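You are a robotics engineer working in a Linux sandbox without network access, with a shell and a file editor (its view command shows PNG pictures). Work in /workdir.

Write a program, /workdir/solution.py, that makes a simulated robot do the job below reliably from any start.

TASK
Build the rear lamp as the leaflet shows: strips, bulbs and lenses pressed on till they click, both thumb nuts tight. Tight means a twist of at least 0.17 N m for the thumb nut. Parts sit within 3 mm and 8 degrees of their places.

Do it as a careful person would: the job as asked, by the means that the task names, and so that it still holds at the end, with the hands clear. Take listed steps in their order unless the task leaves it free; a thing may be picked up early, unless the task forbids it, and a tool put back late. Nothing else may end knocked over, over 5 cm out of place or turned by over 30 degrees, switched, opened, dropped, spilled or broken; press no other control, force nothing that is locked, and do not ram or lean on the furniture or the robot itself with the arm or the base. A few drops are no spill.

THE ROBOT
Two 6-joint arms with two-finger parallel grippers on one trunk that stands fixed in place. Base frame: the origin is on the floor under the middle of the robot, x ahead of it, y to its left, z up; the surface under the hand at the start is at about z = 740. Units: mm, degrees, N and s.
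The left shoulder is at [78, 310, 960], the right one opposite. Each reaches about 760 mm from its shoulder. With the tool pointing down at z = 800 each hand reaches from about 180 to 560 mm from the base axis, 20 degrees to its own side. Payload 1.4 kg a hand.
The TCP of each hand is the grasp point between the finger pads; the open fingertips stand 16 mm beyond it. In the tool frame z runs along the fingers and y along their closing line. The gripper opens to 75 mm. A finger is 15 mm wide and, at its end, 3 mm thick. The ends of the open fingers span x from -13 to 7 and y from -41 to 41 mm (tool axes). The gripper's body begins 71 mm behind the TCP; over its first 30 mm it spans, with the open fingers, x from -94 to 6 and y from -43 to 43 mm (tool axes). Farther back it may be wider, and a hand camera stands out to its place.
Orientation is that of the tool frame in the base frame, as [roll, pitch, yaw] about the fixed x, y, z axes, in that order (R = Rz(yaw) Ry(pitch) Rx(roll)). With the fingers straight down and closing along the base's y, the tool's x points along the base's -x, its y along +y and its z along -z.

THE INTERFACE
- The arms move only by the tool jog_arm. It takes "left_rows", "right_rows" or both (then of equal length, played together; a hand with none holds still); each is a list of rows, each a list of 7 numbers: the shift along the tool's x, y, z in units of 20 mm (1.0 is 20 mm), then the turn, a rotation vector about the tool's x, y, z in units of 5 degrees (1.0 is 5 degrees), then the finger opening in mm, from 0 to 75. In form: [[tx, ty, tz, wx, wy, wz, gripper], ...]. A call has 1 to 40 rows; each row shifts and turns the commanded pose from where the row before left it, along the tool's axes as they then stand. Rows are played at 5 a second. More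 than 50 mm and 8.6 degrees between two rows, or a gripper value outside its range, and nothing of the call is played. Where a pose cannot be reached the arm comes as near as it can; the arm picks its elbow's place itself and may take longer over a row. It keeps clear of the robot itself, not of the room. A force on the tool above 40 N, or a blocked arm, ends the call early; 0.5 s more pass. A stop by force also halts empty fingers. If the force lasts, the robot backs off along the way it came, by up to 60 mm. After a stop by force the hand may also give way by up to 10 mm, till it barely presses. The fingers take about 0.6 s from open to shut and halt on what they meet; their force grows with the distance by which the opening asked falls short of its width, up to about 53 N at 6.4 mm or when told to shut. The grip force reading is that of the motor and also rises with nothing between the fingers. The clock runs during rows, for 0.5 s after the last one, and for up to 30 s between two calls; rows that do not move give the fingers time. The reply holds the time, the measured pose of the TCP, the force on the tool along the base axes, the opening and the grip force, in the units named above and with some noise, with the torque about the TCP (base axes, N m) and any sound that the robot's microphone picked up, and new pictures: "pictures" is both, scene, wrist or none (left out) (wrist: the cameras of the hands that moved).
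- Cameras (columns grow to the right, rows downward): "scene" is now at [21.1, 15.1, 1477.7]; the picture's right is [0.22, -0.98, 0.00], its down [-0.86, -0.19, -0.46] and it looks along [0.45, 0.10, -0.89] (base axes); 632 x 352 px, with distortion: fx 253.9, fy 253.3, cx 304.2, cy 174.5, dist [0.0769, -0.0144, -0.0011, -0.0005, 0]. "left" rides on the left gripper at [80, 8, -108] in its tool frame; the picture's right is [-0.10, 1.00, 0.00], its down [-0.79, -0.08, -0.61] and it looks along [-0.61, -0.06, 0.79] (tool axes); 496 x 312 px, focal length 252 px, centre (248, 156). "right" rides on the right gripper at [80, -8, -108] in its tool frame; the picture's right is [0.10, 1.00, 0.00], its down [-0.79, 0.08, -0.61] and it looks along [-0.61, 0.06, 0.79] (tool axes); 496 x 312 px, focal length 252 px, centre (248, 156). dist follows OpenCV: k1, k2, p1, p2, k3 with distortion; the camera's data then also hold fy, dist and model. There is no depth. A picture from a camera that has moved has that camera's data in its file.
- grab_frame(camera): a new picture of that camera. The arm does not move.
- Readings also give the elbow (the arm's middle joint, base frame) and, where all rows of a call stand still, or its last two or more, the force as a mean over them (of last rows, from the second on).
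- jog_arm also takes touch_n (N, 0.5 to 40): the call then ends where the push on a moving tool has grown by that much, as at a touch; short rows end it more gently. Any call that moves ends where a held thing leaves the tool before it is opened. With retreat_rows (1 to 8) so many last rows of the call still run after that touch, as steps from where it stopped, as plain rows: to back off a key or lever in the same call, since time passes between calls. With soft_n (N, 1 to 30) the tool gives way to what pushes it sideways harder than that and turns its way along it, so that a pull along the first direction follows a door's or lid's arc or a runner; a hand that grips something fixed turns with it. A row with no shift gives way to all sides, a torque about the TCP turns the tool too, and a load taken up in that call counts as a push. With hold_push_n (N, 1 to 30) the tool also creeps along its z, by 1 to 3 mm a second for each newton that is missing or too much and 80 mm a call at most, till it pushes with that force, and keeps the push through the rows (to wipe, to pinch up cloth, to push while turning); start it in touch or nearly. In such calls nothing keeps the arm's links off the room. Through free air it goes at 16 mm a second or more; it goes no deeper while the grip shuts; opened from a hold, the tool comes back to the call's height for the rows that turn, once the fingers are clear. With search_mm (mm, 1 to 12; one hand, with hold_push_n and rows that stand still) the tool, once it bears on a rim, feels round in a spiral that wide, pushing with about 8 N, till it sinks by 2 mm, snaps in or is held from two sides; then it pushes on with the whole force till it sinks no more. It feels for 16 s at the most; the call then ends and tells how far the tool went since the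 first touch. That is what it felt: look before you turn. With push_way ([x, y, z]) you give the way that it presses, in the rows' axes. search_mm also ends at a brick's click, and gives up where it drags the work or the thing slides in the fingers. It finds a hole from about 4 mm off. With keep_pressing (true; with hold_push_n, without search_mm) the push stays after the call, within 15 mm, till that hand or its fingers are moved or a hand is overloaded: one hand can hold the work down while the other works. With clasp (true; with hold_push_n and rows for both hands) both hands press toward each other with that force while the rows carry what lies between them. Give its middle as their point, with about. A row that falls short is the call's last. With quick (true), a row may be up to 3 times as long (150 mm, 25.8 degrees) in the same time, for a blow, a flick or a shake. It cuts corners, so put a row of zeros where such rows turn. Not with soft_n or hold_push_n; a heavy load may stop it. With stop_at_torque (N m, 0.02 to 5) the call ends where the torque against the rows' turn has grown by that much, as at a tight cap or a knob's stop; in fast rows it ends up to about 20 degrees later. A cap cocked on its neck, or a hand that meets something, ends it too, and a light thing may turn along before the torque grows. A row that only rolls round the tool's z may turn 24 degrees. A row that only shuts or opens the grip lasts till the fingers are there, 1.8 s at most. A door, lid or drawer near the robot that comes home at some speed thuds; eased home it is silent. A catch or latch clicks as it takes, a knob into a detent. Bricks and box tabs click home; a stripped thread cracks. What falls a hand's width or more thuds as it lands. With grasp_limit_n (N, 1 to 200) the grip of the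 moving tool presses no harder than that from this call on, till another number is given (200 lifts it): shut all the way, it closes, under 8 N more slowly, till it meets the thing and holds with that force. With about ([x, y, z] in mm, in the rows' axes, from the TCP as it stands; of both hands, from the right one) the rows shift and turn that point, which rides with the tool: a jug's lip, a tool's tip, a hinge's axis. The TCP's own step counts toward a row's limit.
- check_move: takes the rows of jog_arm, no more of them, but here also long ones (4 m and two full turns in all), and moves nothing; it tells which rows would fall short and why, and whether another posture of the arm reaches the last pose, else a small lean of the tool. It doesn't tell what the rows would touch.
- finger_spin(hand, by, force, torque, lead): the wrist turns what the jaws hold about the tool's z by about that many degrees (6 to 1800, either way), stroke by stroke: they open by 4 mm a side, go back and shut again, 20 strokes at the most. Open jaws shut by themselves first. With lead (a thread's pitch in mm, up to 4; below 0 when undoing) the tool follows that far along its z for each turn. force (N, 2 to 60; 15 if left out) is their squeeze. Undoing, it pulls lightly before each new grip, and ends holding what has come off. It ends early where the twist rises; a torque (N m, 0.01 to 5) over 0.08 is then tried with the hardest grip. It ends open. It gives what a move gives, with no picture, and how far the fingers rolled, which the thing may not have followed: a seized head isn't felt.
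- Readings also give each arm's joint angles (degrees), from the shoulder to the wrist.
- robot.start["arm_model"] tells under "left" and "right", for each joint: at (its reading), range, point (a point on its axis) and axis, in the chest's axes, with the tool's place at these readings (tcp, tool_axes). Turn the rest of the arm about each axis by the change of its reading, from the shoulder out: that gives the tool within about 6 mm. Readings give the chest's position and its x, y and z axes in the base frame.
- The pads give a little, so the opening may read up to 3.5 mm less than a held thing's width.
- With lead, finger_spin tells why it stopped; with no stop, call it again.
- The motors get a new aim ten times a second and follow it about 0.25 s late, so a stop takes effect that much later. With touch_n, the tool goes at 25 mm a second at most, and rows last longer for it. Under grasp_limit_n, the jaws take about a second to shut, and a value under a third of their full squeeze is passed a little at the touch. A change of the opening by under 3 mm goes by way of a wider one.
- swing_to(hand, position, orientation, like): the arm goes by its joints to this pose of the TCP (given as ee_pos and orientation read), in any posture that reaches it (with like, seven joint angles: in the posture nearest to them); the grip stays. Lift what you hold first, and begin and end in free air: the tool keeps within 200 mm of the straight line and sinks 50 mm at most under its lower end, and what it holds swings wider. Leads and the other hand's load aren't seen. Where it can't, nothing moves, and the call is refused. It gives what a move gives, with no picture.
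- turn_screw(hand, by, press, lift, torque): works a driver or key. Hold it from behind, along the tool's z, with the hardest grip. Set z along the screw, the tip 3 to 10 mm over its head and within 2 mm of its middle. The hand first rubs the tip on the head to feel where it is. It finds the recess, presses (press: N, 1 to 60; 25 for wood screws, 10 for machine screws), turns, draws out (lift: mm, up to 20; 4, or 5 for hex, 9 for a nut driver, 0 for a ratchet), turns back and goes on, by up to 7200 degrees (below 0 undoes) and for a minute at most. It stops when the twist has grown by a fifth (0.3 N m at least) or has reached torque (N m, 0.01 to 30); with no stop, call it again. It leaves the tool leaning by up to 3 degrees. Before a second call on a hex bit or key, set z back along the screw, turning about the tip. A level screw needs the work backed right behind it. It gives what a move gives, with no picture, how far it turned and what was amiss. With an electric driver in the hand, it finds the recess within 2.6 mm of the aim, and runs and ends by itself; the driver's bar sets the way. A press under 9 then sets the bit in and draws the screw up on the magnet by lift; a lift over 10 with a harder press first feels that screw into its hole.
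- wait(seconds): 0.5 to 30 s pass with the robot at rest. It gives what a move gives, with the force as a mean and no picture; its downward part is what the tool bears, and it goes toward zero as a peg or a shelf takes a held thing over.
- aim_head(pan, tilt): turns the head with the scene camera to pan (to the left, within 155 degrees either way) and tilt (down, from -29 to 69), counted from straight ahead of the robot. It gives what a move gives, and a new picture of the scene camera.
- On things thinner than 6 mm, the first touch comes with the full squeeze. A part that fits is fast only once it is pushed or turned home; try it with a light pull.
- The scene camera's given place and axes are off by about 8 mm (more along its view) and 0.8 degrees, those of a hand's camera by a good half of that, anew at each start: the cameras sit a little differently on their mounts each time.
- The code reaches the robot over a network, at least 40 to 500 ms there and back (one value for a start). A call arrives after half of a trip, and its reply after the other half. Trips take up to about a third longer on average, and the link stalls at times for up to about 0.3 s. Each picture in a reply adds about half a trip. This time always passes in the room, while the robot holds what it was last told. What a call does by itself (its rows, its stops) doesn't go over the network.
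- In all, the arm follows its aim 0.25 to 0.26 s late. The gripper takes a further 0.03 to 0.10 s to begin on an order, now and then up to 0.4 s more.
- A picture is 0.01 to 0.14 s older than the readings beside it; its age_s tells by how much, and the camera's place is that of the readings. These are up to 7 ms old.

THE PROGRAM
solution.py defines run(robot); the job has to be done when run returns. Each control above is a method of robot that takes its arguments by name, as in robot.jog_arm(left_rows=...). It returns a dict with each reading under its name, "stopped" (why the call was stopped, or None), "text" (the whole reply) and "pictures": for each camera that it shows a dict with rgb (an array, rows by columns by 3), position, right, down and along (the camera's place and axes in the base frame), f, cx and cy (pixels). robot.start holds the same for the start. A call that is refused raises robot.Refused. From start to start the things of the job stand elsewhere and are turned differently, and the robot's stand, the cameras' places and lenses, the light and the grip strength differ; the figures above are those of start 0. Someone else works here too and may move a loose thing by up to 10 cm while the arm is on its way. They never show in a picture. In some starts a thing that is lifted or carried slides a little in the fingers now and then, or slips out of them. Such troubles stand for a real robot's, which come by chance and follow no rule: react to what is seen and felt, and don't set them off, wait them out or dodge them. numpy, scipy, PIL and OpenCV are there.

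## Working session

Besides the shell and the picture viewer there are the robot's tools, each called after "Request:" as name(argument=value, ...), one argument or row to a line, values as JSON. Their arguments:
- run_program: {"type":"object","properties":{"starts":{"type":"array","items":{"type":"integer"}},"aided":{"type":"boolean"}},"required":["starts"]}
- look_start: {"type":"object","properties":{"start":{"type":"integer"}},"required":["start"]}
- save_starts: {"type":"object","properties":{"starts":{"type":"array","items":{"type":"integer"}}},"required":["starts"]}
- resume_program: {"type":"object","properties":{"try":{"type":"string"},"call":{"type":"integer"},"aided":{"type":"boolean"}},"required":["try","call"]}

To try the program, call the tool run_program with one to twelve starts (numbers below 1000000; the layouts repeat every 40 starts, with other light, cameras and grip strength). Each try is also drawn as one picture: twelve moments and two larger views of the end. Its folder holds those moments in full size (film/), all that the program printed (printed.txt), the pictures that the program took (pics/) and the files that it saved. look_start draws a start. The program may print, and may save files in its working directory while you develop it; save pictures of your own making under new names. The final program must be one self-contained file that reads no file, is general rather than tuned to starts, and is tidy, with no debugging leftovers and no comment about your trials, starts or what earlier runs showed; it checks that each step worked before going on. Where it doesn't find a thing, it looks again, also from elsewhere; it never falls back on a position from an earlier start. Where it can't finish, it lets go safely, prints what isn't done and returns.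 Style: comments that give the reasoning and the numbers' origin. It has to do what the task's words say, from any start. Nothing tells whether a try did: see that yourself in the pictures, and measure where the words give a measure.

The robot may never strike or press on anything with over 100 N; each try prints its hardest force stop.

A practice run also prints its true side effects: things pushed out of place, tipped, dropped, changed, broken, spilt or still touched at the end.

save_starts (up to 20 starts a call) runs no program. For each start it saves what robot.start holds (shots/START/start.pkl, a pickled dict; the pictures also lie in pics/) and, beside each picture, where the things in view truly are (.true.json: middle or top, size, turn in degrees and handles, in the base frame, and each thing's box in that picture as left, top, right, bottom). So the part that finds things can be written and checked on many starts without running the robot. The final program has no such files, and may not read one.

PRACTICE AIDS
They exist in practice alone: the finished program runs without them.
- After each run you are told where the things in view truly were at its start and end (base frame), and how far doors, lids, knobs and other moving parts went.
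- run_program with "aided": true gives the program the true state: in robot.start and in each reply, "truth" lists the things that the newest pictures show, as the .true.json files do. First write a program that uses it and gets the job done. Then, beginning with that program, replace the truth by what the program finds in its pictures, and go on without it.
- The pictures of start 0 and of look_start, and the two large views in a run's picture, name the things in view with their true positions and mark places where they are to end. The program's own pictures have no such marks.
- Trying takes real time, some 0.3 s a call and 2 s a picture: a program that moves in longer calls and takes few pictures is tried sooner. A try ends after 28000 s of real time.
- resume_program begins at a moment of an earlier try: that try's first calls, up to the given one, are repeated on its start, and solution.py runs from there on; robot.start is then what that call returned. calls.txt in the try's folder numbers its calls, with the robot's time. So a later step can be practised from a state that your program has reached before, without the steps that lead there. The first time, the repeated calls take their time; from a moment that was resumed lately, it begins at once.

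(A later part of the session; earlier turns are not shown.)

```bash
cd /workdir && cat src/40_filter* src/50_world* src/55_room*
```

```text
# ---------------------------------------------------------------- what is where
# The arms' readings are off by degrees, and the cameras sit askew. One Kalman filter holds
# these errors together with the poses of all things, so that every look at a thing also
# calibrates the arm that looks.

class Filter:
    def __init__(self):
        self.P = np.zeros((0, 0))
        self.owners = []

    def add(self, owner, sigmas):
        """Takes up unknowns; the owner's nudge() gets their corrections."""
        owner.slots = len(self.P) + np.arange(len(sigmas))
        self.owners.append(owner)
        self.P = np.pad(self.P, (0, len(sigmas)))
        self.fade(owner.slots, sigmas)

    def fade(self, slots, sigmas, keep=0.):
        """Forgets what is known about some unknowns, but for the share to keep."""
        keep = np.broadcast_to(keep, len(slots))
        self.P[slots] *= keep[:, None]
        self.P[:, slots] *= keep
        self.P[slots, slots] += np.square(sigmas) * (1 - keep ** 2)

    def loosen(self, slots, covariance):
        self.P[np.ix_(slots, slots)] += covariance

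    def turn(self, slots, T):
        """Follows a turn of the frame that the six unknowns of a pose are counted in."""
        R = np.kron(np.eye(2), T[:3, :3])
        self.P[slots] = R.T @ self.P[slots]
        self.P[:, slots] = self.P[:, slots] @ R

    def spread(self, slots, A):
        return A @ self.P[np.ix_(slots, slots)] @ A.T

    def update(self, slots, A, prior, x, posterior):
        """A fit has narrowed the quantity A @ unknowns from (0, prior) to (x, posterior)."""
        gain = self.P[:, slots] @ A.T @ np.linalg.inv(prior)
        self.P -= gain @ (prior - posterior) @ gain.T
        self.P = (self.P + self.P.T) / 2
        change = gain @ x
        for owner in self.owners:
            owner.nudge(change[owner.slots])


class Thing:
    """T is its pose in the frame of what it is on: a hand, the housing, or (None) the room."""

    def __init__(self, kind, colour, T):
        self.kind, self.colour, self.T = kind, colour, T
        self.shape = SHAPES[kind, colour]
        self.on = None
        self.round = kind in ROUND      # a bulb counts as round till its blade has been seen

    @property
    def pose(self):
        return self.on.pose @ self.T if self.on else self.T

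    def nudge(self, change):
        self.T = self.T @ step(change)

    def __str__(self):
        return f"{self.colour} {self.kind}" if self.colour else self.kind


class Head:
    """The scene camera. The task gives its error as about 8 mm and 0.8 degrees."""
    SIGMAS = [6, 6, 10, .6, .6, .6]

    def __init__(self):
        self.name = "scene"
        self.error = np.zeros(6)
        self.tone = np.array([.05, -.17])

    def nudge(self, change):
        self.error += change

    def camera(self, view, change=0.):
        return view.given @ step(self.error + change)


class Hand:
    """An arm's errors and its camera."""
    # Offsets of the joints, of the arm's foot and of the tool, and the play of the joints.
    PLAY = [.05, .08, .08, .2, .25, .3]
    SIGMAS = [1.5, 1.5, 1.5, 4, 2.5, 3.5] + [4, 4, 4] + [.8, .8, .8, .3, .3, .3] + PLAY

    def __init__(self, name):
        self.name = name
        self.sign = 1 if name == "left" else -1
        self.error = np.zeros(len(self.SIGMAS))
        self.tone = np.array([.05, -.18])
        # The camera's place and axes as the task gives them.
        self.mount = pose((80, 8 * self.sign, -108),
                          rot((0, 0, 5.7 * self.sign)) @ rot((0, -37.6, 0)) @ rot((0, 0, 90)))
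        # The joints are off by degrees, yet in the middle of its work the hand is off by
        # a few mm only: there the foot's offset makes up for them.
        middle = np.array([400, 250 * self.sign, 800])
        q = joints(self.sign, tool_pose(middle))
        self.swing = slopes(lambda d: forward(self.sign, q + d)[:3, 3], 6)

    def nudge(self, change):
        self.error += change

    def true(self, q, change=0.):
        """Where the tool truly is at these joint readings."""
        error = self.error + change
        T = forward(self.sign, q + error[:6] + error[15:]) @ step(error[9:15])
        return shifted(T, error[6:9] - self.swing @ error[:6])

    def aim(self, T):
        """The joint readings at which the tool truly is at T."""
        error = self.error
        T = shifted(T, self.swing @ error[:6] - error[6:9]) @ inv(step(error[9:15]))
        return joints(self.sign, T) - error[:6] - error[15:]

    def camera(self, view, change=0.):
        return self.true(view.joints, change) @ self.mount

    def find_mount(self, views):
        """Finds the camera's place on the gripper from the fingers' outline at several openings."""
        M = inv(self.mount)
        shapes = [finger_shape(view.opening, self.mount[:3, 3]) for view in views]
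        whole = np.pad(np.ones(np.subtract(views[0].free.shape, 4), np.uint8), 2)
        for reaches in ((30, 20, 12, 8), (8, 5, 3), (3, 2, 2)):
            spread, shares = np.diag(np.square([4.5, 4.5, 4.5, .4, .4, .4])), []
            M[:3, :3] = self.mount[:3, :3].T if reaches[0] > 3 else M[:3, :3]
            for view, shape in zip(views, shapes):
                x, after, share, _ = view.fit(shape, M, spread, whole, reaches, 30, 6)
                M, spread = M @ step(x), after if reaches[0] < 30 else spread
                shares.append(share)
        return inv(M), min(shares)


class World:
    """The things on the table, and how pictures correct them."""
    STANDING = np.array([15, 15, .3, .15, .15, 6])     # a thing just found: it stands on the table

    def __init__(self):
        self.filter = Filter()
        self.things = []
        self.table = self.leaflet = self.housing = None

    def add(self, kind, colour, T):
        thing = Thing(kind, colour, T)
        self.filter.add(thing, self.STANDING)
        self.things.append(thing)
        return thing

    def develop(self, view, eye):
        """Works out a new picture's colour classes."""
        view.eye = eye
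        if self.table:
            patches = [put(self.table.T, grid((x, x + 100), (y, y + 100), [0]) * .97)
                       for x in range(-650, 650, 100) for y in range(-350, 350, 100)]
        else:       # most of what lies in front of the left arm is table
            patches = [grid((220, 550), (-100, 600), [TABLE])]
        bare = np.zeros_like(view.free)
        view.paint(bare, [put(inv(eye.camera(view)), patch) for patch in patches], 1, 0)
        eye.tone = view.find_tints(bare * self.unhidden(view, None, [self.leaflet]) > 0, eye.tone)

    def unhidden(self, view, thing, others=None):
        """The pixels that neither the gripper nor another thing takes up."""
        free = view.free.copy()
        camera = inv(view.eye.camera(view))
        for other in self.things if others is None else others:
            if other and other is not thing and (not thing or other is not thing.on):
                view.paint(free, [put(camera @ other.pose, lump) for lump in other.shape.lumps], 0, 1)
        free[:2] = free[-2:] = free[:, :2] = free[:, -2:] = 0
        return free

    def search(self, view, shape, centre, radius, spacing, yaws, free):
        """The place near centre, and the yaw, at which the colours fit a shape best: score, pose."""
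        steps = np.arange(-(radius // spacing), radius // spacing + 1) * spacing
        places = grid(steps, steps, [0])
        places = places[norm(places, axis=1) <= radius] + centre
        best = -1, None
        for yaw in [None] if yaws is None else yaws:
            turns = None if yaw is None else np.full(len(places), yaw)
            score = view.match(shape, view.eye.camera(view), places, turns, free)
            if score.max() > best[0]:
                best = score.max(), pose(places[score > score.max() - .02].mean(0), (0, 0, yaw or 0))
        return best

    def link(self, view, thing):
        """A thing's pose in the camera's frame, the unknowns it depends on, and how it does."""
        eye = view.eye
        if thing.on is eye:
            return inv(eye.mount) @ thing.T, thing.slots, np.eye(6)
        T = thing.pose
        M = inv(eye.camera(view)) @ T
        slots = [eye.slots, thing.slots]
        A = [slopes(lambda d: gap(M, inv(eye.camera(view, d)) @ T), len(eye.slots)), np.eye(6)]
        if thing.on is self.housing:
            slots.append(self.housing.slots)
            A.append(slopes(lambda d: gap(thing.T, step(d) @ thing.T), 6))
        return M, np.concatenate(slots), np.hstack(A)

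    def observe(self, view, thing, free, start=None, least=.55):
        """Fits a thing's outline and, if enough of it is found, corrects the filter by it.

        start is a pose near which the colours have shown it.
        """
        M, slots, A = self.link(view, thing)
        prior = self.filter.spread(slots, A) + np.diag(np.square([.1, .1, .1, .05, .05, .05]))
        x, near = np.zeros(6), prior
        if start is not None:
            x = gap(thing.pose, start)
            near = np.linalg.inv(np.linalg.inv(prior) + np.diag([.1, .1, .1, 0, 0, .2]))
        further, rest = view.sweep(thing.shape, M @ step(x), near, free)
        reaches = [*np.round(np.clip(2.5 * rest, 3, 14) * .68 ** np.arange(5)).clip(2), 2]
        x, posterior, share, count = view.fit(thing.shape, M, prior, free, reaches, start=x + further,
                                              worth=60 if thing.kind in ("housing", "bezel") else 20)
        surprise = np.sqrt(x @ np.linalg.solve(prior, x))
        trace("observe", view, thing, x, share, count, surprise)
        if share < least or surprise > 7:
            return False
        self.filter.update(slots, A, prior, x, posterior)
        return True


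# ---------------------------------------------------------------- keeping clear

def depth(points, frames, solids):
    """Distance from each point to each solid, which stands in its own frame: (solid, point)."""
    local = (points - frames[:, None, :3, 3]) @ frames[:, :3, :3] - solids[:, None, :3]
    out = abs(local) - solids[:, None, 3:6]
    flat = norm(np.maximum(out[..., :2], 0), axis=2) + np.minimum(out[..., :2].max(2), 0)
    side = np.maximum(flat - solids[:, 6:7], solids[:, 7:8] - flat)
    return np.hypot(np.maximum(side, 0), np.maximum(out[..., 2], 0)) + np.minimum(np.maximum(side, out[..., 2]), 0)


def balls(points, radius):
    return np.c_[points, np.full(len(points), radius)]


def gripper_balls(opening):
    """Balls that cover the fingers, the gripper's body, the wrist and the camera (tool frame)."""
    finger = []
    for z, far, thickness in ((16, -4.4, 2.6), (9, -10.6, 3.8), (1.5, -17.3, 5.1), (-12, -29.6, 7.4),
                              (-25, -41.5, 13), (-40, -52, 19)):
        finger += [(x, opening / 2 + y, z) for x in (6.5, 0, far / 2) for y in (0, thickness)]
        finger.append((far, opening / 2 + 1, z))
    side = np.vstack([balls(finger, 0), balls(grid((-48, -27, -6), [opening / 2 + 13], [-64]), 16),
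                      balls(grid((-78, -44, -10), (12, 36), [-87]), 20)])
    return np.vstack([side, side * (1, -1, 1, 1), balls([(-44, 0, -120), (-44, 0, -160)], 40),
                      balls([(25, 0, -104), (55, 0, -112)], 16), balls(grid([87], (-18, 0, 18), [-118]), 12),
                      balls(grid([70], (-12, 12), [-124]), 18)])


def link_balls(frames):
    """Balls that cover forearm and upper arm."""
    shoulder_joint, elbow, wrist, centre = (f[:3, 3] for f in frames[:4])
    return balls([centre, *np.linspace(wrist, elbow, 6), *np.linspace(elbow, shoulder_joint, 6)[1:3]], 52)


def part_balls(thing):
    """Points on a part's outside, in its own frame."""
    return balls(np.vstack([circle(r, z + h * side, 8, (x + a * end, y))
                            for x, y, z, a, b, h, radius, _ in thing.shape.solids for r in [radius + b]
                            for side in (-1, 1) for end in {-np.sign(a), 0, np.sign(a)}]), 0)


class Room:
    """The obstacles for one arm, as things stand."""

    def __init__(self, world, arm, but=(), alone=False):
        self.arm = arm
        placed = [(thing.pose, s) for thing in sorted(world.things, key=lambda t: t is not world.table)
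                  if thing.on is not arm and thing not in but for s in thing.shape.solids]
        placed.append((np.eye(4), solid(TABLE, PLATE[:, 2].max(), PLATE.max(0)[:2])))
        placed.append((np.eye(4), solid(TABLE, 1500, radius=60)))       # the head's mast
        for x, y, z, r in arm.other.balls(arm.other.aim(arm.other.home) if alone else arm.other.q):
            if r > 20:
                placed.append((np.eye(4), solid(z - r, z + r, radius=r + 10, at=(x, y))))
        self.frames, self.solids = (np.array(column) for column in zip(*placed))
        self.foot = np.eye(4)[None], np.array([solid(TABLE, 1010, radius=62, at=shoulder(arm.sign)[:2])])

    def clearance(self, q, opening=None, empty=False):
        """The least distance from the arm at these joint readings, with its load, to anything."""
        body = self.arm.balls(q, opening, empty)
        hand = body[9:]
        return min((depth(body[:, :3], self.frames, self.solids) - body[:, 3]).min(),
                   (depth(hand[:, :3], *self.foot) - hand[:, 3]).min())

    def lifted(self, T, height, pull):
        """Joint readings for a pose raised to a height, and drawn in by pull or as far as need be."""
        inwards = along(heading(shoulder(self.arm.sign) - T[:3, 3]))
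        return self.arm.aim(self.arm.near(shifted(T, inwards * pull + UP * max(height - T[2, 3], 0))))

    def route(self, goal, opening, margin=18):
        """Joint readings that lead to the goal: straight if that is clear, else over the top."""
        arm, best = self.arm, (-np.inf, None)
        start = arm.q
        margin = min(margin, *(self.clearance(q, opening) - 2 for q in (start, goal)))
        detours = [None] + [(h, pull) for pull in (0, 70, -70, 160) for h in (830, 860, 900, 950, 1020, 1100)]
        for detour in detours:
            vias = [self.lifted(arm.true(q), *detour) for q in (start, goal)] if detour else []
            stops = [start, *vias, goal]
            path = [q for a, b in zip(stops, stops[1:]) for q in between(arm.sign, a, b, 15, 5)]
            least = np.inf
            for q in path:
                least = min(least, self.clearance(q, opening))
                if least < best[0]:
                    break
            if least >= margin:
                return stops[1:]
            best = max(best, (least, stops[1:]), key=lambda b: b[0])
        if best[0] < min(margin, 4):
            raise Trouble("no clear way for the arm")
        return best[1]
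```

```bash
cd /workdir && cat src/60_arm* src/65_planning*
```

```text
# ---------------------------------------------------------------- the arms

class Trouble(Exception):
    """A step didn't work out."""


def between(sign, a, b, mm, degrees):
    """Joint angles from a (left out) to b, so that the tool moves by no more than this each time."""
    count = 1
    while True:
        path = np.linspace(a, b, count + 1)
        poses = [forward(sign, q) for q in path]
        steps = np.array([gap(A, B) for A, B in zip(poses, poses[1:])])
        over = max(norm(steps[:, :3], axis=1).max() / mm, norm(steps[:, 3:], axis=1).max() / degrees)
        if over <= 1:
            return list(path[1:])
        count = max(count + 1, int(count * over))


class Link:
    """The robot and its latest reply."""

    def __init__(self, robot):
        self.robot, self.reply = robot, robot.start
        self.clicks = 0

    def call(self, name, **arguments):
        self.reply = getattr(self.robot, name)(**arguments)
        self.clicks += self.reply["text"].count("snap")
        return self.reply


class Arm(Hand):
    """Moves one arm. Poses are true ones; joint angles are as they read."""

    def __init__(self, name, link, world):
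        super().__init__(name)
        self.link, self.world = link, world
        self.other = self.held = None
        self.home = self.polar(85, 220, 980) if self.sign > 0 else self.polar(0, 230, 1000, 0, 10)
        self.asked = 75.            # the opening last asked for
        self.sent = self.last_look = self.q     # sent: the joint readings last commanded
        world.filter.add(self, self.SIGMAS)

    def reading(self, what):
        return self.link.reply[f"{self.name}_{what}"]

    @property
    def q(self):
        roll, pitch, yaw = self.reading("orientation")
        return joints(self.sign, pose(self.reading("ee_pos"),
                                      rot((0, 0, yaw)) @ rot((0, pitch, 0)) @ rot((roll, 0, 0))))

    @property
    def pose(self):
        return self.true(self.q)

    @property
    def opening(self):
        return self.reading("opening")

    @property
    def push(self):
        """How hard the tool bears down; to be read after rows that stand still."""
        return self.link.reply.get(f"{self.name}_mean force", self.reading("force"))[2]

    def polar(self, azimuth, radius, z, turn=0, tilt=0):
        """A tool pose given from the arm's foot."""
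        return tool_pose((*(shoulder(self.sign) + radius * along(azimuth))[:2], z), azimuth + turn, tilt)

    def near(self, T):
        """A pose, drawn in towards the arm's foot or pushed out as far as is needed to reach it."""
        inwards = along(heading(shoulder(self.sign) - T[:3, 3]))
        for by in sorted(range(-200, 200, 4), key=abs):
            if joint_room(self.aim(shifted(T, by * inwards))) > 1:
                return shifted(T, by * inwards)
        return T

    def balls(self, q, opening=None, empty=False):
        """Balls that cover the arm and what it holds."""
        hand = gripper_balls(self.opening if opening is None else opening)
        if self.held and not empty:
            hand = np.vstack([hand, balls(put(self.held.T, part_balls(self.held)[:, :3]), 0)])
        hand[:, :3] = put(self.true(q), hand[:, :3])
        links = link_balls(chain(self.sign, q + self.error[:6]))
        links[:, :3] -= self.swing @ self.error[:6]
        return np.vstack([links, hand])

    def play(self, path, opening=None, still=0, look=False, touching=False, **how):
        """Moves through joint readings, a row each. Returns whether nothing cut that short."""
        self.asked = self.asked if opening is None else float(np.clip(opening, 0, 75))
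        stops = [self.sent, *path]
        poses = [forward(self.sign, q) for q in stops]
        steps = [gap(A, B) for A, B in zip(poses, poses[1:])] + [np.zeros(6)] * max(still, look)
        rows = [[*map(float, x / (20, 20, 20, 5, 5, 5)), self.asked] for x in steps]
        for first in range(0, len(rows), 40):
            shown = {"pictures": "wrist"} if look and first + 40 >= len(rows) else {}
            reply = self.link.call("jog_arm", **{f"{self.name}_rows": rows[first:first + 40]}, **shown, **how)
            if reply["stopped"] or "out of reach" in reply["text"]:
                self.sent = self.q
                return False
        self.sent = stops[-1]
        if path and not touching:
            # Rows are relative, and the command can't be read. In free air the tool rests
            # within about 1 mm of it, so the readings keep its estimate from drifting.
            off = norm(gap(poses[-1], forward(self.sign, self.q))[:3])
            self.sent = self.sent + (self.q - self.sent) * np.clip(off / 3 - .3, .3, .9)
        return True

    def line(self, T, opening=None, mm=20, degrees=6, **how):
        """Moves the tool straight to a pose."""
        start = self.true(self.sent)
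        x = gap(start, T)
        count = int(max(norm(x[:3]) / mm, norm(x[3:]) / degrees)) + 1
        return self.play([self.aim(start @ step(x * (i + 1) / count)) for i in range(count)], opening, **how)

    def travel(self, T, opening=None, look=False):
        """Moves to a pose through free air."""
        wide = self.opening if self.held or opening is None else max(opening, self.opening)
        stops = [self.sent, *Room(self.world, self).route(self.aim(T), wide)]
        mm = 30 if self.held else 45
        path = [q for a, b in zip(stops, stops[1:]) for q in between(self.sign, a, b, mm, 8)]
        if not self.play(path, opening, look=look):
            raise Trouble(f"the {self.name} arm was stopped on its way")

    def view(self):
        """The picture of the latest reply, or a new one."""
        if self.name not in self.link.reply["pictures"]:
            self.play([], look=True)
        view = View(self.link.reply["pictures"][self.name])
        view.joints, view.opening = self.q, self.opening
        fingers = finger_shape(view.opening, self.mount[:3, 3])
        view.inner = np.pad(view.free[2:-2, 2:-2], 2)   # the fingers hide nothing that lies between them
        view.paint(view.free, [put(inv(self.mount), lump) for lump in fingers.lumps], 0, 2)
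        view.paint(view.inner, [put(inv(self.mount), fingers.lumps[-1])], 0, 2)
        other = arm_lumps(self.other.sign, self.other.q)
        view.paint(view.free, [put(inv(self.camera(view)), lump) for lump in other], 0, 4)
        # The play of a joint is new once it has moved by a few degrees.
        keep = .95 * np.exp(-abs(view.joints - self.last_look) / 4)
        self.world.filter.fade(self.slots[15:], self.PLAY, keep)
        self.error[15:] *= keep
        self.last_look = view.joints
        self.world.develop(view, self)
        return view


# ---------------------------------------------------------------- how to hold a part

PINCH = pose((0, 0, 10))        # the spot between the pads that holds a part: 6 mm from their tips


class Kind:
    """How a kind of part is handled.

    It is width wide at the points where it is pinched with squeeze, and top high; the
    fingertips stay above foot. On its way to its seat it is free of everything while it is
    more than clear above it, and it has found its way in once it is lower than caught.
    """

    def __init__(self, width, points, top, foot, squeeze, clear, caught, clicks=False, tilt=0):
        self.width, self.points, self.top, self.foot, self.squeeze = width, points, top, foot, squeeze
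        self.clear, self.caught, self.clicks, self.tilt = clear, caught, clicks, tilt
        self.open = min(width + 14, 75)

    def hold(self, point, turn, tilt):
        """The tool's pose in the part's frame."""
        T = tool_pose(point, turn, tilt) @ inv(PINCH)
        return raised(T, max(self.foot - put(T, FINGER[2:5])[:, 2].min(), 0))

    def straddle(self, hold):
        """How far the fingers have to draw back till they are clear of the part."""
        return min((self.top + 4 - put(hold, (0, 0, 16))[2]) / max(-hold[2, 2], .1), self.width / 2 + 16)


KINDS = {"strip": Kind(24, [(0, 0, 11.5)], 14, 5.5, 40, clear=4.5, caught=2.5, clicks=True),
         "cup": Kind(43, [(0, 0, 10.5)], 15, 3, 30, clear=9.6, caught=4),
         # From a slanting grip the hand's camera sees the bulb's blade.
         "bulb": Kind(17.3, [(0, 0, 25.5)], 34, 17, 40, clear=10, caught=4, clicks=True, tilt=30),
         "lens": Kind(52, [(0, 0, 27)], 40, 6, 45, clear=17, caught=6, clicks=True),
         "bezel": Kind(64, [(-37, 0, 8.5), (37, 0, 8.5)], 9, 2.5, 50, clear=37, caught=4),
         "nut": Kind(22.5, [(0, 0, 11.5)], 15, 5, 25, clear=14, caught=0)}


def backed(T, by):
    """A tool pose drawn back along the fingers."""
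    return T @ pose((0, 0, -by))


def alike(part, T):
    """The poses in which a part looks and fits as it does at T."""
    if part.round:
        return [T @ spin(turn) for turn in range(0, 360, 15)]
    return [T, T @ spin(180)]


class Planner:
    """Chooses arm and grip for a part, and a spot to regrip it at if one grip won't do."""

    def __init__(self, world, arms, part):
        self.world, self.arms, self.part, self.kind = world, arms, part, KINDS[part.kind]
        self.rooms = {arm: Room(world, arm, [part], alone=True) for arm in arms}

    def effort(self, arm, T, hold, opening, rise):
        """How awkward it is to hold the part at T, to raise it, and to draw the fingers back.

        It is inf if that can't be done.
        """
        tool = T @ hold
        readings = [arm.aim(T) for T in (tool, backed(tool, self.kind.straddle(hold)), raised(tool, rise))]
        room = min(map(joint_room, readings))
        if room < 2:
            return np.inf
        least = np.inf
        for q in [*readings, arm.aim(arm.near(backed(tool, 50)))]:
            least = min(least, self.rooms[arm].clearance(q, opening, empty=True))
            if least < .5:
                return np.inf
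        return abs(readings[0][5]) / 90 + 4 / room + 1 / min(least, 4)

    def holds(self, T):
        """Ways to take the part where it lies at T: (effort, arm, tool pose in the part's frame)."""
        kind, found = self.kind, []
        turns = range(0, 360, 15) if self.part.kind in ROUND else (0, 180)
        for tilt in (20, 30, 40, 47) if kind.tilt else (0, 10, 20, 30, 40, 47):
            for hold in (kind.hold(point, turn, tilt) for point in kind.points for turn in turns):
                for arm in self.arms:
                    effort = self.effort(arm, T, hold, kind.open, 5)
                    if effort < np.inf:
                        found.append((effort + abs(tilt - kind.tilt) / 20, arm, hold))
        return sorted(found, key=lambda way: way[0])

    def placing(self, arm, hold, poses, rise):
        """Of several poses, the one that the part is best brought to in this grip: effort, pose."""
        return min(((self.effort(arm, T, hold, self.kind.width + 8, rise), T) for T in poses),
                   key=lambda way: way[0], default=(np.inf, None))

    def direct(self, T, seat):
        """The best grip that takes the part from T to its seat: (effort, arm, hold), or None."""
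        ways, known = [], {}
        for effort, arm, hold in self.holds(T):
            # For a round part the turn of the grip makes no difference at the seat.
            key = (arm, round(lean(hold))) if self.part.round else len(known)
            if key not in known:
                known[key] = self.placing(arm, hold, alike(self.part, seat), self.kind.clear + 5)[0]
            if known[key] < np.inf:
                ways.append((effort + known[key], arm, hold))
        return min(ways, key=lambda way: way[0], default=None)

    def spots(self, seat):
        """Free poses on the table, place by place; first where both the part and its seat are handy."""
        places = grid(range(200, 660, 25), range(-400, 750, 25), [TABLE])
        room = self.rooms[self.arms[0]]
        around = room.frames[1:], room.solids[1:]       # all but the table top
        free = depth(places + 3 * UP, *around).min(0) - self.kind.width / 2

        def stretch(points, arm):
            return abs(norm((points - shoulder(arm.sign))[..., :2], axis=-1) - 350)

        here = self.part.pose
        giver, taker = (min(self.arms, key=lambda arm: stretch(T[:3, 3], arm)) for T in (here, seat))
        cost = (np.maximum(stretch(places, giver), stretch(places, taker)) - 2 * np.minimum(free, 45)
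                + .1 * norm(places - here[:3, 3], axis=1))
        outline = part_balls(self.part)[:, :3]
        for place in places[free > 14][cost[free > 14].argsort()]:
            poses = [pose(place, (0, 0, turn)) for turn in range(0, 360, 15)]
            yield [T for T in poses if (self.part.kind in ROUND or depth(put(T, outline), *around).min() > 10)
                   and (abs(put(inv(self.world.table.T) @ T, outline)[:, :2]) < TABLE_HALF - 25).all()]

    def relay(self, ways, seat):
        """A grip out of ways, and a pose on the table from which the part can go to its seat."""
        for poses, _ in zip(self.spots(seat), range(80)):
            for _, arm, hold in ways[:4]:
                efforts = [self.effort(arm, T, hold, self.kind.width + 8, 20) for T in poses]
                for i in np.argsort(efforts)[:1 if self.part.round else 6]:
                    if efforts[i] < np.inf and self.direct(poses[i], seat):
                        return arm, hold, poses[i]
        raise Trouble(f"no way found to bring the {self.part} to its seat")
```

```bash
cd /workdir && cat src/70_handling* exp/base.py exp/e6.py dev/devhead.py dev/devtail.py dev/off.py dev/build.py dev/replay.py dev/sol.py
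```

```text
# ---------------------------------------------------------------- handling parts

FLEX = .15      # mm by which a newton bends the arm without showing in its readings


def seen_from(T, frame, sigmas):
    """The covariance of a pose T that errs by these amounts along and about the axes of frame."""
    A = slopes(lambda d: gap(T, frame @ step(d) @ inv(frame) @ T), 6)
    return A @ np.diag(np.square(sigmas)) @ A.T


class Handling:
    def rest(self, thing, on, T, covariance):
        thing.on, thing.T = on, T
        self.world.filter.fade(thing.slots, np.zeros(6))
        self.world.filter.loosen(thing.slots, covariance)

    def look(self, arm, *things):
        """Takes in a picture: the housing, which tells where the hand is, then these things."""
        view, world = arm.view(), self.world
        found = []
        for thing in (world.housing, *things):
            free = view.inner if thing.on is arm else world.unhidden(view, thing)
            found.append(world.observe(view, thing, free))
        return found

    def take_turn(self, arm):
        if norm(arm.other.q - arm.other.aim(arm.other.home)) > 10:
            arm.other.travel(arm.other.home)

    def pick(self, arm, part, hold):
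        """Takes a part; hold is the tool's pose in the part's frame."""
        kind = KINDS[part.kind]
        self.take_turn(arm)
        arm.travel(arm.near(backed(part.pose @ hold, 50)), kind.open, look=True)
        self.look(arm, part)
        arm.line(backed(part.pose @ hold, kind.straddle(hold)), look=True)
        self.look(arm, part)
        arm.line(part.pose @ hold, mm=8, still=2)
        trace("at grip", gap(part.pose @ hold, arm.pose))
        arm.play([], 0, still=2, grasp_limit_n=kind.squeeze)
        if abs(arm.opening - kind.width + 1) > 4:
            raise Trouble(f"the fingers missed the {part}")
        T = inv(arm.pose) @ part.pose
        T[1, 3] -= put(T, put(hold, PINCH[:3, 3]))[1]       # the jaws centre it
        arm.held = part
        self.rest(part, arm, T, seen_from(T, PINCH, [1, .3, 1, .3, 1, 2]))
        arm.line(arm.near(backed(raised(arm.pose, 20), 15)), mm=10)

    def let_go(self, arm, on, T, sigmas):
        """Opens the fingers a little, so that they brush nothing, and draws them back."""
        part = arm.held
        kind, tool = KINDS[part.kind], arm.pose
        straddle = kind.straddle(inv(part.T))
        arm.play([], kind.width + 8, still=3)
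        arm.held = None
        self.rest(part, on, T, np.diag(np.square(sigmas)))
        arm.line(backed(tool, straddle), mm=10)
        arm.line(arm.near(backed(tool, 50)), look=True)
        return self.look(arm, part)[1]

    def lower(self, arm, T, height, caught, firm):
        """Lowers the held part towards pose T from this height above it, feeling its way.

        The arm is a spring of 2 N/mm or more, so short steps keep the push small. It ends
        at a click, or at a push of firm; of 7 N only, while the part is higher than caught.
        Returns how high the part then is.
        """
        part, clicks = arm.held, self.link.clicks
        while True:
            height -= 4 if arm.push < 4 else 2
            arm.line(raised(T, height) @ inv(part.T), mm=2, still=3, touching=True)
            left = part.pose[2, 3] - T[2, 3] + FLEX * arm.push
            trace("lower", height, gap(T, part.pose), arm.push)
            if self.link.clicks > clicks or arm.push > (firm if left < caught else 7) or height < -16:
                return left

    def ease(self, arm):
        """Takes the push off, where the tool is."""
        arm.play([arm.aim(raised(arm.pose, .3))], still=1, touching=True)

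    def set_down(self, arm, T):
        part = arm.held
        arm.travel(raised(T, 20) @ inv(part.T), look=True)
        self.look(arm, part)
        arm.line(raised(T, 3) @ inv(part.T), mm=8, still=3)
        self.lower(arm, T, 3, 4, 3)
        self.ease(arm)
        here = pose((*part.pose[:2, 3], T[2, 3]), (0, 0, heading(part.pose[:3, 0])))
        self.let_go(arm, None, here, [2, 2, .3, .15, .15, 3])

    def find_blade(self, arm):
        """Holds a bulb over the dark housing, and finds which way its blade points."""
        world, bulb = self.world, arm.held
        spot = world.housing.T @ pose((0, FRAMES[0][1] + 6, DECK + 14))
        _, T = Planner(world, [arm], bulb).placing(arm, inv(bulb.T), alike(bulb, spot), 0)
        arm.travel(T @ inv(bulb.T), look=True)
        view = arm.view()
        world.observe(view, world.housing, world.unhidden(view, world.housing))
        bulb.shape, bulb.round = SHAPES["bladed", bulb.colour], False
        world.filter.loosen(bulb.slots, np.diag([0, 0, 0, 0, 0, 25]))
        M, slots, A = world.link(view, bulb)
        prior = world.filter.spread(slots, A)
        fits = {turn: view.fit(bulb.shape, M @ spin(turn), prior, view.inner, (3, 2, 2), least=3)
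                for turn in range(0, 180, 10)}
        turn = max(fits, key=lambda turn: fits[turn][2])
        trace("blade", turn, np.array([f[2] for f in fits.values()]), fits[turn][0])
        bulb.T = bulb.T @ spin(turn + fits[turn][0][5])
        world.filter.turn(bulb.slots, spin(turn))
        return world.observe(view, bulb, view.inner)

    def insert(self, arm, seat):
        """Brings the held part to its seat, given in the housing's frame, and lets go of it."""
        part, housing = arm.held, self.world.housing
        kind = KINDS[part.kind]
        arm.travel(arm.near(raised(housing.T @ seat, max(kind.clear, 20) + 22) @ inv(part.T)), look=True)
        self.look(arm, part)
        for offset in ((0, 0), (0, 0), (1.2, 0), (-1.2, 0), (0, 1.2), (0, -1.2)):
            def target():
                return housing.T @ seat @ pose((*offset, 0))
            arm.line(raised(target(), kind.clear + 4) @ inv(part.T), mm=10, look=True)
            self.look(arm, part)
            compare(self, part, seat)
            arm.line(raised(target(), kind.clear + 2) @ inv(part.T), still=3)
            clicks = self.link.clicks
            left = self.lower(arm, target(), kind.clear + 2, kind.caught, 24 if kind.clicks else 6)
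            if self.link.clicks > clicks if kind.clicks else left < kind.caught:
                self.ease(arm)
                self.let_go(arm, housing, seat, [.5, .5, .3, .3, .3, 1])
                return
            self.world.filter.loosen(part.slots, seen_from(part.T, PINCH, [1, .1, 1, .2, 3, 1]))
        raise Trouble(f"the {part} doesn't go in")

    def bring(self, part, seat):
        """Gets a part into a hand that can take it to its seat; returns the arm and the seat's best turn."""
        world = self.world
        for _ in range(4):
            planner, goal = Planner(world, self.arms, part), world.housing.T @ seat
            way = planner.direct(part.pose, goal)
            arm, hold = way[1:] if way else planner.relay(planner.holds(part.pose), goal)[:2]
            trace("plan", str(part), arm.name, "direct" if way else "relay", 180 - lean(hold), part.pose[:3, 3])
            self.pick(arm, part, hold)
            if way and part.kind == "bulb":
                self.find_blade(arm)
            planner = Planner(world, self.arms, part)
            effort, T = planner.placing(arm, inv(part.T), alike(part, goal), planner.kind.clear + 5)
            if effort < np.inf and (way or part.kind != "bulb"):
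                return arm, inv(world.housing.T) @ T
            self.set_down(arm, planner.relay([(0, arm, inv(part.T))], goal)[2])
        raise Trouble(f"no grip on the {part} suits its seat")
class Job(Handling):
    def __init__(self,robot):
        self.link=Link(robot); self.world=w=World(); self.head=Head(); w.filter.add(self.head,self.head.SIGMAS)
        self.arms=self.left,self.right=[Arm(n,self.link,w) for n in ('left','right')]
        self.left.other,self.right.other=self.right,self.left
    def begin(self):
        w=self.world; seen={}
        def note():
            for t in self.link.reply.get('truth') or []: seen[(t['name'],round(t['centre'][0]/8),round(t['centre'][1]/8))]=t
        note()
        for arm in self.arms: arm.play(between(arm.sign,arm.q,arm.aim(arm.home),45,8))
        self.link.call('aim_head',pan=18,tilt=62); note()
        v=View(self.link.reply['pictures']['scene'])
        L=[PLATE]+[l for a in self.arms for l in arm_lumps(a.sign,a.q)]
        v.paint(v.free,[put(inv(v.given),l) for l in L],0,2); w.develop(v,self.head); free=w.unhidden(v,None)
        s,T=w.search(v,SHAPES['housing',None],(400,250,TABLE),400,14,range(0,180,10),free)
        y=heading(T[:3,0]); s,T=w.search(v,SHAPES['housing',None],T[:3,3],20,3,np.r_[y-8:y+9:2,y+172:y+189:2],free)
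        w.housing=w.add('housing',None,T); w.observe(v,w.housing,free,T,least=.3)
        y=heading(T[:3,0]); s,T=w.search(v,SHAPES['table',None],T[:3,3],220,15,wrap(np.arange(y-12,y+13,3)+90,180)-90,free)
        w.table=w.add('table',None,T); w.observe(v,w.table,free,least=.3); w.develop(v,self.head)
        y=heading(w.table.T[:3,0])
        s,T=w.search(v,SHAPES['leaflet',None],w.table.T[:3,3],300,10,np.arange(y-12,y+13,3),free)
        w.leaflet=w.add('leaflet',None,T); w.observe(v,w.leaflet,free,least=.1)
        for arm in self.arms:
            d=w.housing.T[:3,3]-shoulder(arm.sign); az=heading(d); r=norm(d[:2]); views=[]
            for g in (75,45,15):
                arm.travel(arm.polar(20,300,1150,0,55),g,look=True); views.append(arm.view())
            arm.mount,sh=arm.find_mount(views); trace('mount',arm.mount[:3,3],sh)
            for i,(da,dr,z,turn,tilt) in enumerate(((0,-80,920,0,0),(0,-60,870,45,10),(0,-60,870,-45,10),(15*arm.sign,-120,880,0,25))):
                arm.travel(arm.polar(az+da,min(r+dr,400),z,turn,tilt),15,look=True); note(); v=arm.view(); free=w.unhidden(v,None,[]); H=w.housing
                M,slots,A=w.link(v,H); sd=np.sqrt(np.diag(w.filter.spread(slots,A))); start=None
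                if sd[:2].max()>8: s,start=w.search(v,H.shape,H.T[:3,3],min(70,4*sd[:2].max()+6),3,heading(H.T[:3,0])+np.arange(-4,5)*max(1,sd[5]*.7),free)
                w.observe(v,H,free,start)
            for a in ((70,30) if arm.sign>0 else (0,)):
                arm.travel(arm.polar(a,240,930),look=True); note()
            arm.travel(arm.home); trace('error',arm.error[:9])
        for t in seen.values():
            words=t['name'].replace('clear','white').split(); kind=words[-1]
            if kind=='leaflet' or (kind,None) not in SHAPES and kind not in('bulb','lens'): continue
            if kind=='housing': trace('housing',t['centre'],t['yaw'],w.housing.T[:3,3],heading(w.housing.T[:3,0])); continue
            th=w.add(kind,words[0] if kind in('bulb','lens') else None,pose((*t['centre'][:2],t['foot_top_z'][0]),(0,0,t['yaw'])))
            w.filter.fade(th.slots,[4,4,.3,.15,.15,1])
        trace('things',[(str(t),t.T[:2,3].round().tolist()) for t in w.things])
    def find(self,kind,colour,seat):
        return min((t for t in self.world.things if t.kind==kind and t.colour==colour and t.on is None),key=lambda t:apart(t.T,self.world.housing.T@seat))
def getjob(robot):
    robot=Logged(robot)
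    if 'RESUME' in globals(): return restore(RESUME,Link(robot))
    job=Job(robot); job.begin(); checkpoint(job,'begun'); return job
SEATS=[('strip',None,pose((*f,DECK))) for f in FRAMES]+[(k,c if k!='cup' else None,pose((*s,DECK))) for k in('cup','bulb','lens') for s,c in zip(SOCKETS,LIGHTS)]+[('bezel',None,pose((0,18,DECK+3.2)))]
def run(robot):
    job=getjob(robot); w=job.world
    for t in w.things: t.round=t.kind in ROUND
    for kind,colour,seat in SEATS[1:]:
        t0=job.link.reply['t']; part=job.find(kind,colour,seat)
        arm,seat=job.bring(part,seat); job.insert(arm,seat); checkpoint(job,f'{part} on')
        print(part,arm.name[0],CALLS[0],end='; ')
# ---- development only
import pickle, os, time, sys
np.set_printoptions(precision=2,suppress=True,linewidth=170,legacy='1.25')
TRACE=[]
def trace(kind,*a):
    if kind=='observe':
        view,thing,x,share,count,surprise=a
        view.fits=getattr(view,'fits',[])+[(str(thing),x,share,count,surprise)]
        TRACE.append(f"   obs {view.eye.name[0]} {thing} n{count} sh{share:.2f} d{surprise:.1f} {x.round(1)}")
    else: TRACE.append(' '.join([kind]+[str(np.round(v,2)) if isinstance(v,(np.ndarray,float)) else str(v) for v in a]))
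    if LOG: LOG[0].write(f'{CALLS[0]:4d} '+TRACE[-1]+'\n'); LOG[0].flush()
LOG=[]; CALLS=[0]
# ---- development only: logging and checkpoints
class Logged:
    def __init__(s,robot):
        s._r=robot; s.start=robot.start; s.Refused=robot.Refused
        s._f=open('log.pkl','wb'); s._put('start',{},robot.start); LOG.append(open('trace.txt','w'))
    def _put(s,name,kw,r):
        pickle.dump((CALLS[0],name,kw,r),s._f); s._f.flush()
    def __getattr__(s,name):
        fn=getattr(s._r,name)
        def call(**kw):
            r=fn(**kw); CALLS[0]+=1; s._put(name,kw,r)
            odd=[l for l in r['text'].split('\n') if not l.startswith(('left_','right_','chest','head','t:','stops so far','hardest press')) and 'allow a turn' not in l]
            side='right' if 'right_rows' in kw or kw.get('hand')=='right' else 'left'
            opts={k:(round(v,2) if isinstance(v,float) else v) for k,v in kw.items() if not k.endswith('rows') and k!='pictures'}
            trace(f"{name} {side[0]} {len(kw.get(side+'_rows',[]))} {opts or ''} t={r.get('t')} p={r.get(side+'_ee_pos')} F={r.get(side+'_mean force',r.get(side+'_force'))} Mz={(r.get(side+'_wrist_torque') or [0,0,0])[2]} o={r.get(side+'_opening')} g={r.get(side+'_grip_force')}",*odd)
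            return r
        return call
class _P(pickle.Pickler):
    def persistent_id(s,o):
        if isinstance(o,type) and globals().get(o.__name__) is o: return ('c',o.__name__)
        if isinstance(o,Shape):
            for k,v in SHAPES.items():
                if v is o: return ('s',k)
        if isinstance(o,Link): return ('l',)
        if isinstance(o,View): return ('v',)
class _U(pickle.Unpickler):
    def persistent_load(s,p): return globals()[p[1]] if p[0]=='c' else SHAPES[p[1]] if p[0]=='s' else s.link if p[0]=='l' else None
def checkpoint(job,name=''):
    with open(f'ck_{CALLS[0]}.pkl','wb') as f: _P(f).dump(job)
    trace('CHECKPOINT',name)
def restore(path,link):
    with open(path,'rb') as f:
        u=_U(f); u.link=link; CALLS[0]=int(path.split('_')[-1][:-4]); return u.load()
def true_pose(t):
    return pose((*t['centre'][:2],t['centre'][2]-t['size'][2]/2),(0,0,t['yaw']))
def compare(job,part,seat):
    """estimated against true pose of a held part, relative to its seat"""
    checkpoint(job,f'{part} over')
    tr=job.link.reply.get('truth') or []
    H=[t for t in tr if t['name']=='lamp housing']
    if H: job.trueH=pose((*H[0]['centre'][:2],TABLE),(0,0,H[0]['yaw']))
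    if not hasattr(job,'trueH'): return
    H=job.trueH
    if abs(wrap(heading(H[:3,0])-heading(job.world.housing.T[:3,0])))>90: H=H@spin(180)
    E=inv(job.world.housing.T)@part.pose
    C=[inv(H)@true_pose(t) for t in tr if t['name'].endswith(part.kind)]
    if not C: return
    T=min(C,key=lambda T:norm(T[:3,3]-E[:3,3])); mid=put(E,(0,0,KINDS[part.kind].top/2))-UP*KINDS[part.kind].top/2
    if norm(T[:3,3]-E[:3,3])<20: trace('COMPARE',str(part),mid-T[:3,3],0. if part.round else wrap(heading(E[:3,0])-heading(T[:3,0]),180))
# offline access to a run: the built solution.py, a checkpoint and the log
import sys; sys.path.insert(0,'/workdir/dev')
exec(compile(open('/workdir/solution.py').read(),'/workdir/solution.py','exec'))
from common import pics,bgr,up,label,load,json,glob
from common import grid as montage
def rundir(n,start=None): return sorted(glob.glob(f'/workdir/runs/{n:03d}_*' + (f'start{start}' if start is not None else '')))[0]
def replies(d): return {n:(name,kw,r) for n,name,kw,r in load(d+'/log.pkl')}
def job_at(d,n):
    class R: start=replies(d)[n][2]
    return restore(f'{d}/ck_{n}.pkl',Link(R))
def canvas(view,k=2,gam=.7): return up(bgr(view.rgb.astype(np.uint8),False,gam),k)
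def dots(im,u,k=2,col=(0,255,0),r=12):
    for p in np.clip(u,-50,2000): cv2.circle(im,tuple(np.round(((p+.5)*k-.5)*16).astype(int).tolist()),r,col,-1,cv2.LINE_AA,4)
    return im
def overlay(job,arm,r,things=None,k=2,crop=None):
    v=View(r['pictures'][arm.name]); job.link.reply=r; v.joints=arm.q; v.opening=arm.opening; v.eye=arm
    im=cv2.resize(canvas(v,1,.7),None,fx=k,fy=k,interpolation=cv2.INTER_CUBIC)
    for t in things or job.world.things:
        if t.kind in('table',): continue
        M=inv(arm.camera(v))@t.pose
        dots(im,v.outline(t.shape,M,v.free)[1],k,(0,255,0) if t.on is not arm else (255,255,0),int(6*k))
    if crop is not None:
        c=v.pixels(put(inv(arm.mount),(0,0,16))).round().astype(int); a,b=crop
        im=im[max(0,k*(c[1]-b)):k*(c[1]+b),max(0,k*(c[0]-a)):k*(c[0]+a)]
    return im
import sys,glob
parts=[open(f).read() for f in sorted(glob.glob('/workdir/src/[0-9]*.py'))]
extra=[open(f'/workdir/{f}').read() for f in ['dev/devhead.py','dev/devtail.py']+[a for a in sys.argv[1:] if a.endswith('.py')]]
sets='\n'.join(a for a in sys.argv[1:] if '=' in a)
src=''.join(parts)+'\n'+'\n'.join(extra)+'\n'+sets+'\n'
compile(src,'solution.py','exec'); open('/workdir/solution.py','w').write(src); print('built',src.count('\n'))
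from sol import *
np.set_printoptions(legacy='1.25')
def handview(w,h,p,r):
    v=View(p); v.joints=joints(h.sign,readpose(r,h.name)); v.opening=r[h.name+'_opening']
    v.paint(v.free,[put(inv(h.mount),l) for l in finger_shape(v.opening,h.mount[:3,3]).lumps],0,2)
    w.filter.fade(h.slots[15:],h.PLAY); h.error[15:]=0
    w.develop(v,h); return v
def start_world(p,r):
    w=World(); head=Head(); w.filter.add(head,head.SIGMAS); v=View(p)
    L=[PLATE]+[l for side,sg in (('left',1),('right',-1)) for l in arm_lumps(sg,joints(sg,readpose(r,side)))]
    v.paint(v.free,[put(inv(v.given),l) for l in L],0,2); w.develop(v,head)
    free=w.unhidden(v,None)
    s,T=w.search(v,SHAPES['housing',None],(400,250,TABLE),400,14,range(0,180,10),free)
    y=heading(T[:3,0]); s,T=w.search(v,SHAPES['housing',None],T[:3,3],20,3,np.r_[y-8:y+9:2,y+172:y+189:2],free)
    w.housing=w.add('housing',None,T); w.observe(v,w.housing,free,least=.3); info=[round(s,2),v.fits[-1][2:4]]
    y=heading(T[:3,0]); s,T=w.search(v,SHAPES['table',None],T[:3,3],220,15,np.arange(y-12,y+13,3),free)
    w.table=w.add('table',None,T); w.observe(v,w.table,free,least=.3); info+=[round(s,2),v.fits[-1][2:4]]
    w.develop(v,head)
    y=wrap(heading(w.table.T[:3,0])+90,180)-90
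    s,T=w.search(v,SHAPES['leaflet',None],w.table.T[:3,3],300,10,np.arange(y-12,y+13,3),free)
    w.leaflet=w.add('leaflet',None,T); w.observe(v,w.leaflet,free,least=.1); info+=[round(s,2),v.fits[-1][2:4]]
    return w,head,v,info
def overlay(w,v,k=2,things=None):
    im=canvas(v,k)
    for t in things or w.things: dots(im,v.outline(t.shape,inv(v.eye.camera(v))@t.T,v.free)[1],k)
    return im
if __name__=='__main__':
    import time; ims=[]
    for st in (41,43,44,47,55,64):
        t0=time.time(); n,c,p,r=pics(f'006_start{st}','scene')[1]; w,head,v,info=start_world(p,r)
        H=[t for t in r['truth'] if t['name']=='lamp housing'][0]
        print(st,round(time.time()-t0,1),info,H['centre'],H['yaw'],[(t.T[:2,3].round(),round(heading(t.T[:3,0]),1)) for t in w.things])
        ims.append(overlay(w,v,1.4))
    cv2.imwrite('../v/a.png',montage(ims,2))
# loads the source parts as one namespace
import glob as _g
for _f in sorted(_g.glob('/workdir/src/[0-9]*.py')): exec(compile(open(_f).read(),_f,'exec'))
exec(open('/workdir/dev/devhead.py').read())
from common import pics,bgr,up,label,load,pickle,json,sys,os,glob
from common import grid as montage
def readpose(r,side):
    a=r[side+'_orientation']; return pose(r[side+'_ee_pos'],rot((0,0,a[2]))@rot((0,a[1],0))@rot((a[0],0,0)))
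def canvas(view,k=2,gam=.7): return up(bgr(view.rgb.astype(np.uint8),False,gam),k)
def dots(im,u,k=2,col=(0,255,0),r=12):
    for p in np.clip(u,-50,2000): cv2.circle(im,tuple(np.round(((p+.5)*k-.5)*16).astype(int).tolist()),r,col,-1,cv2.LINE_AA,4)
    return im
```

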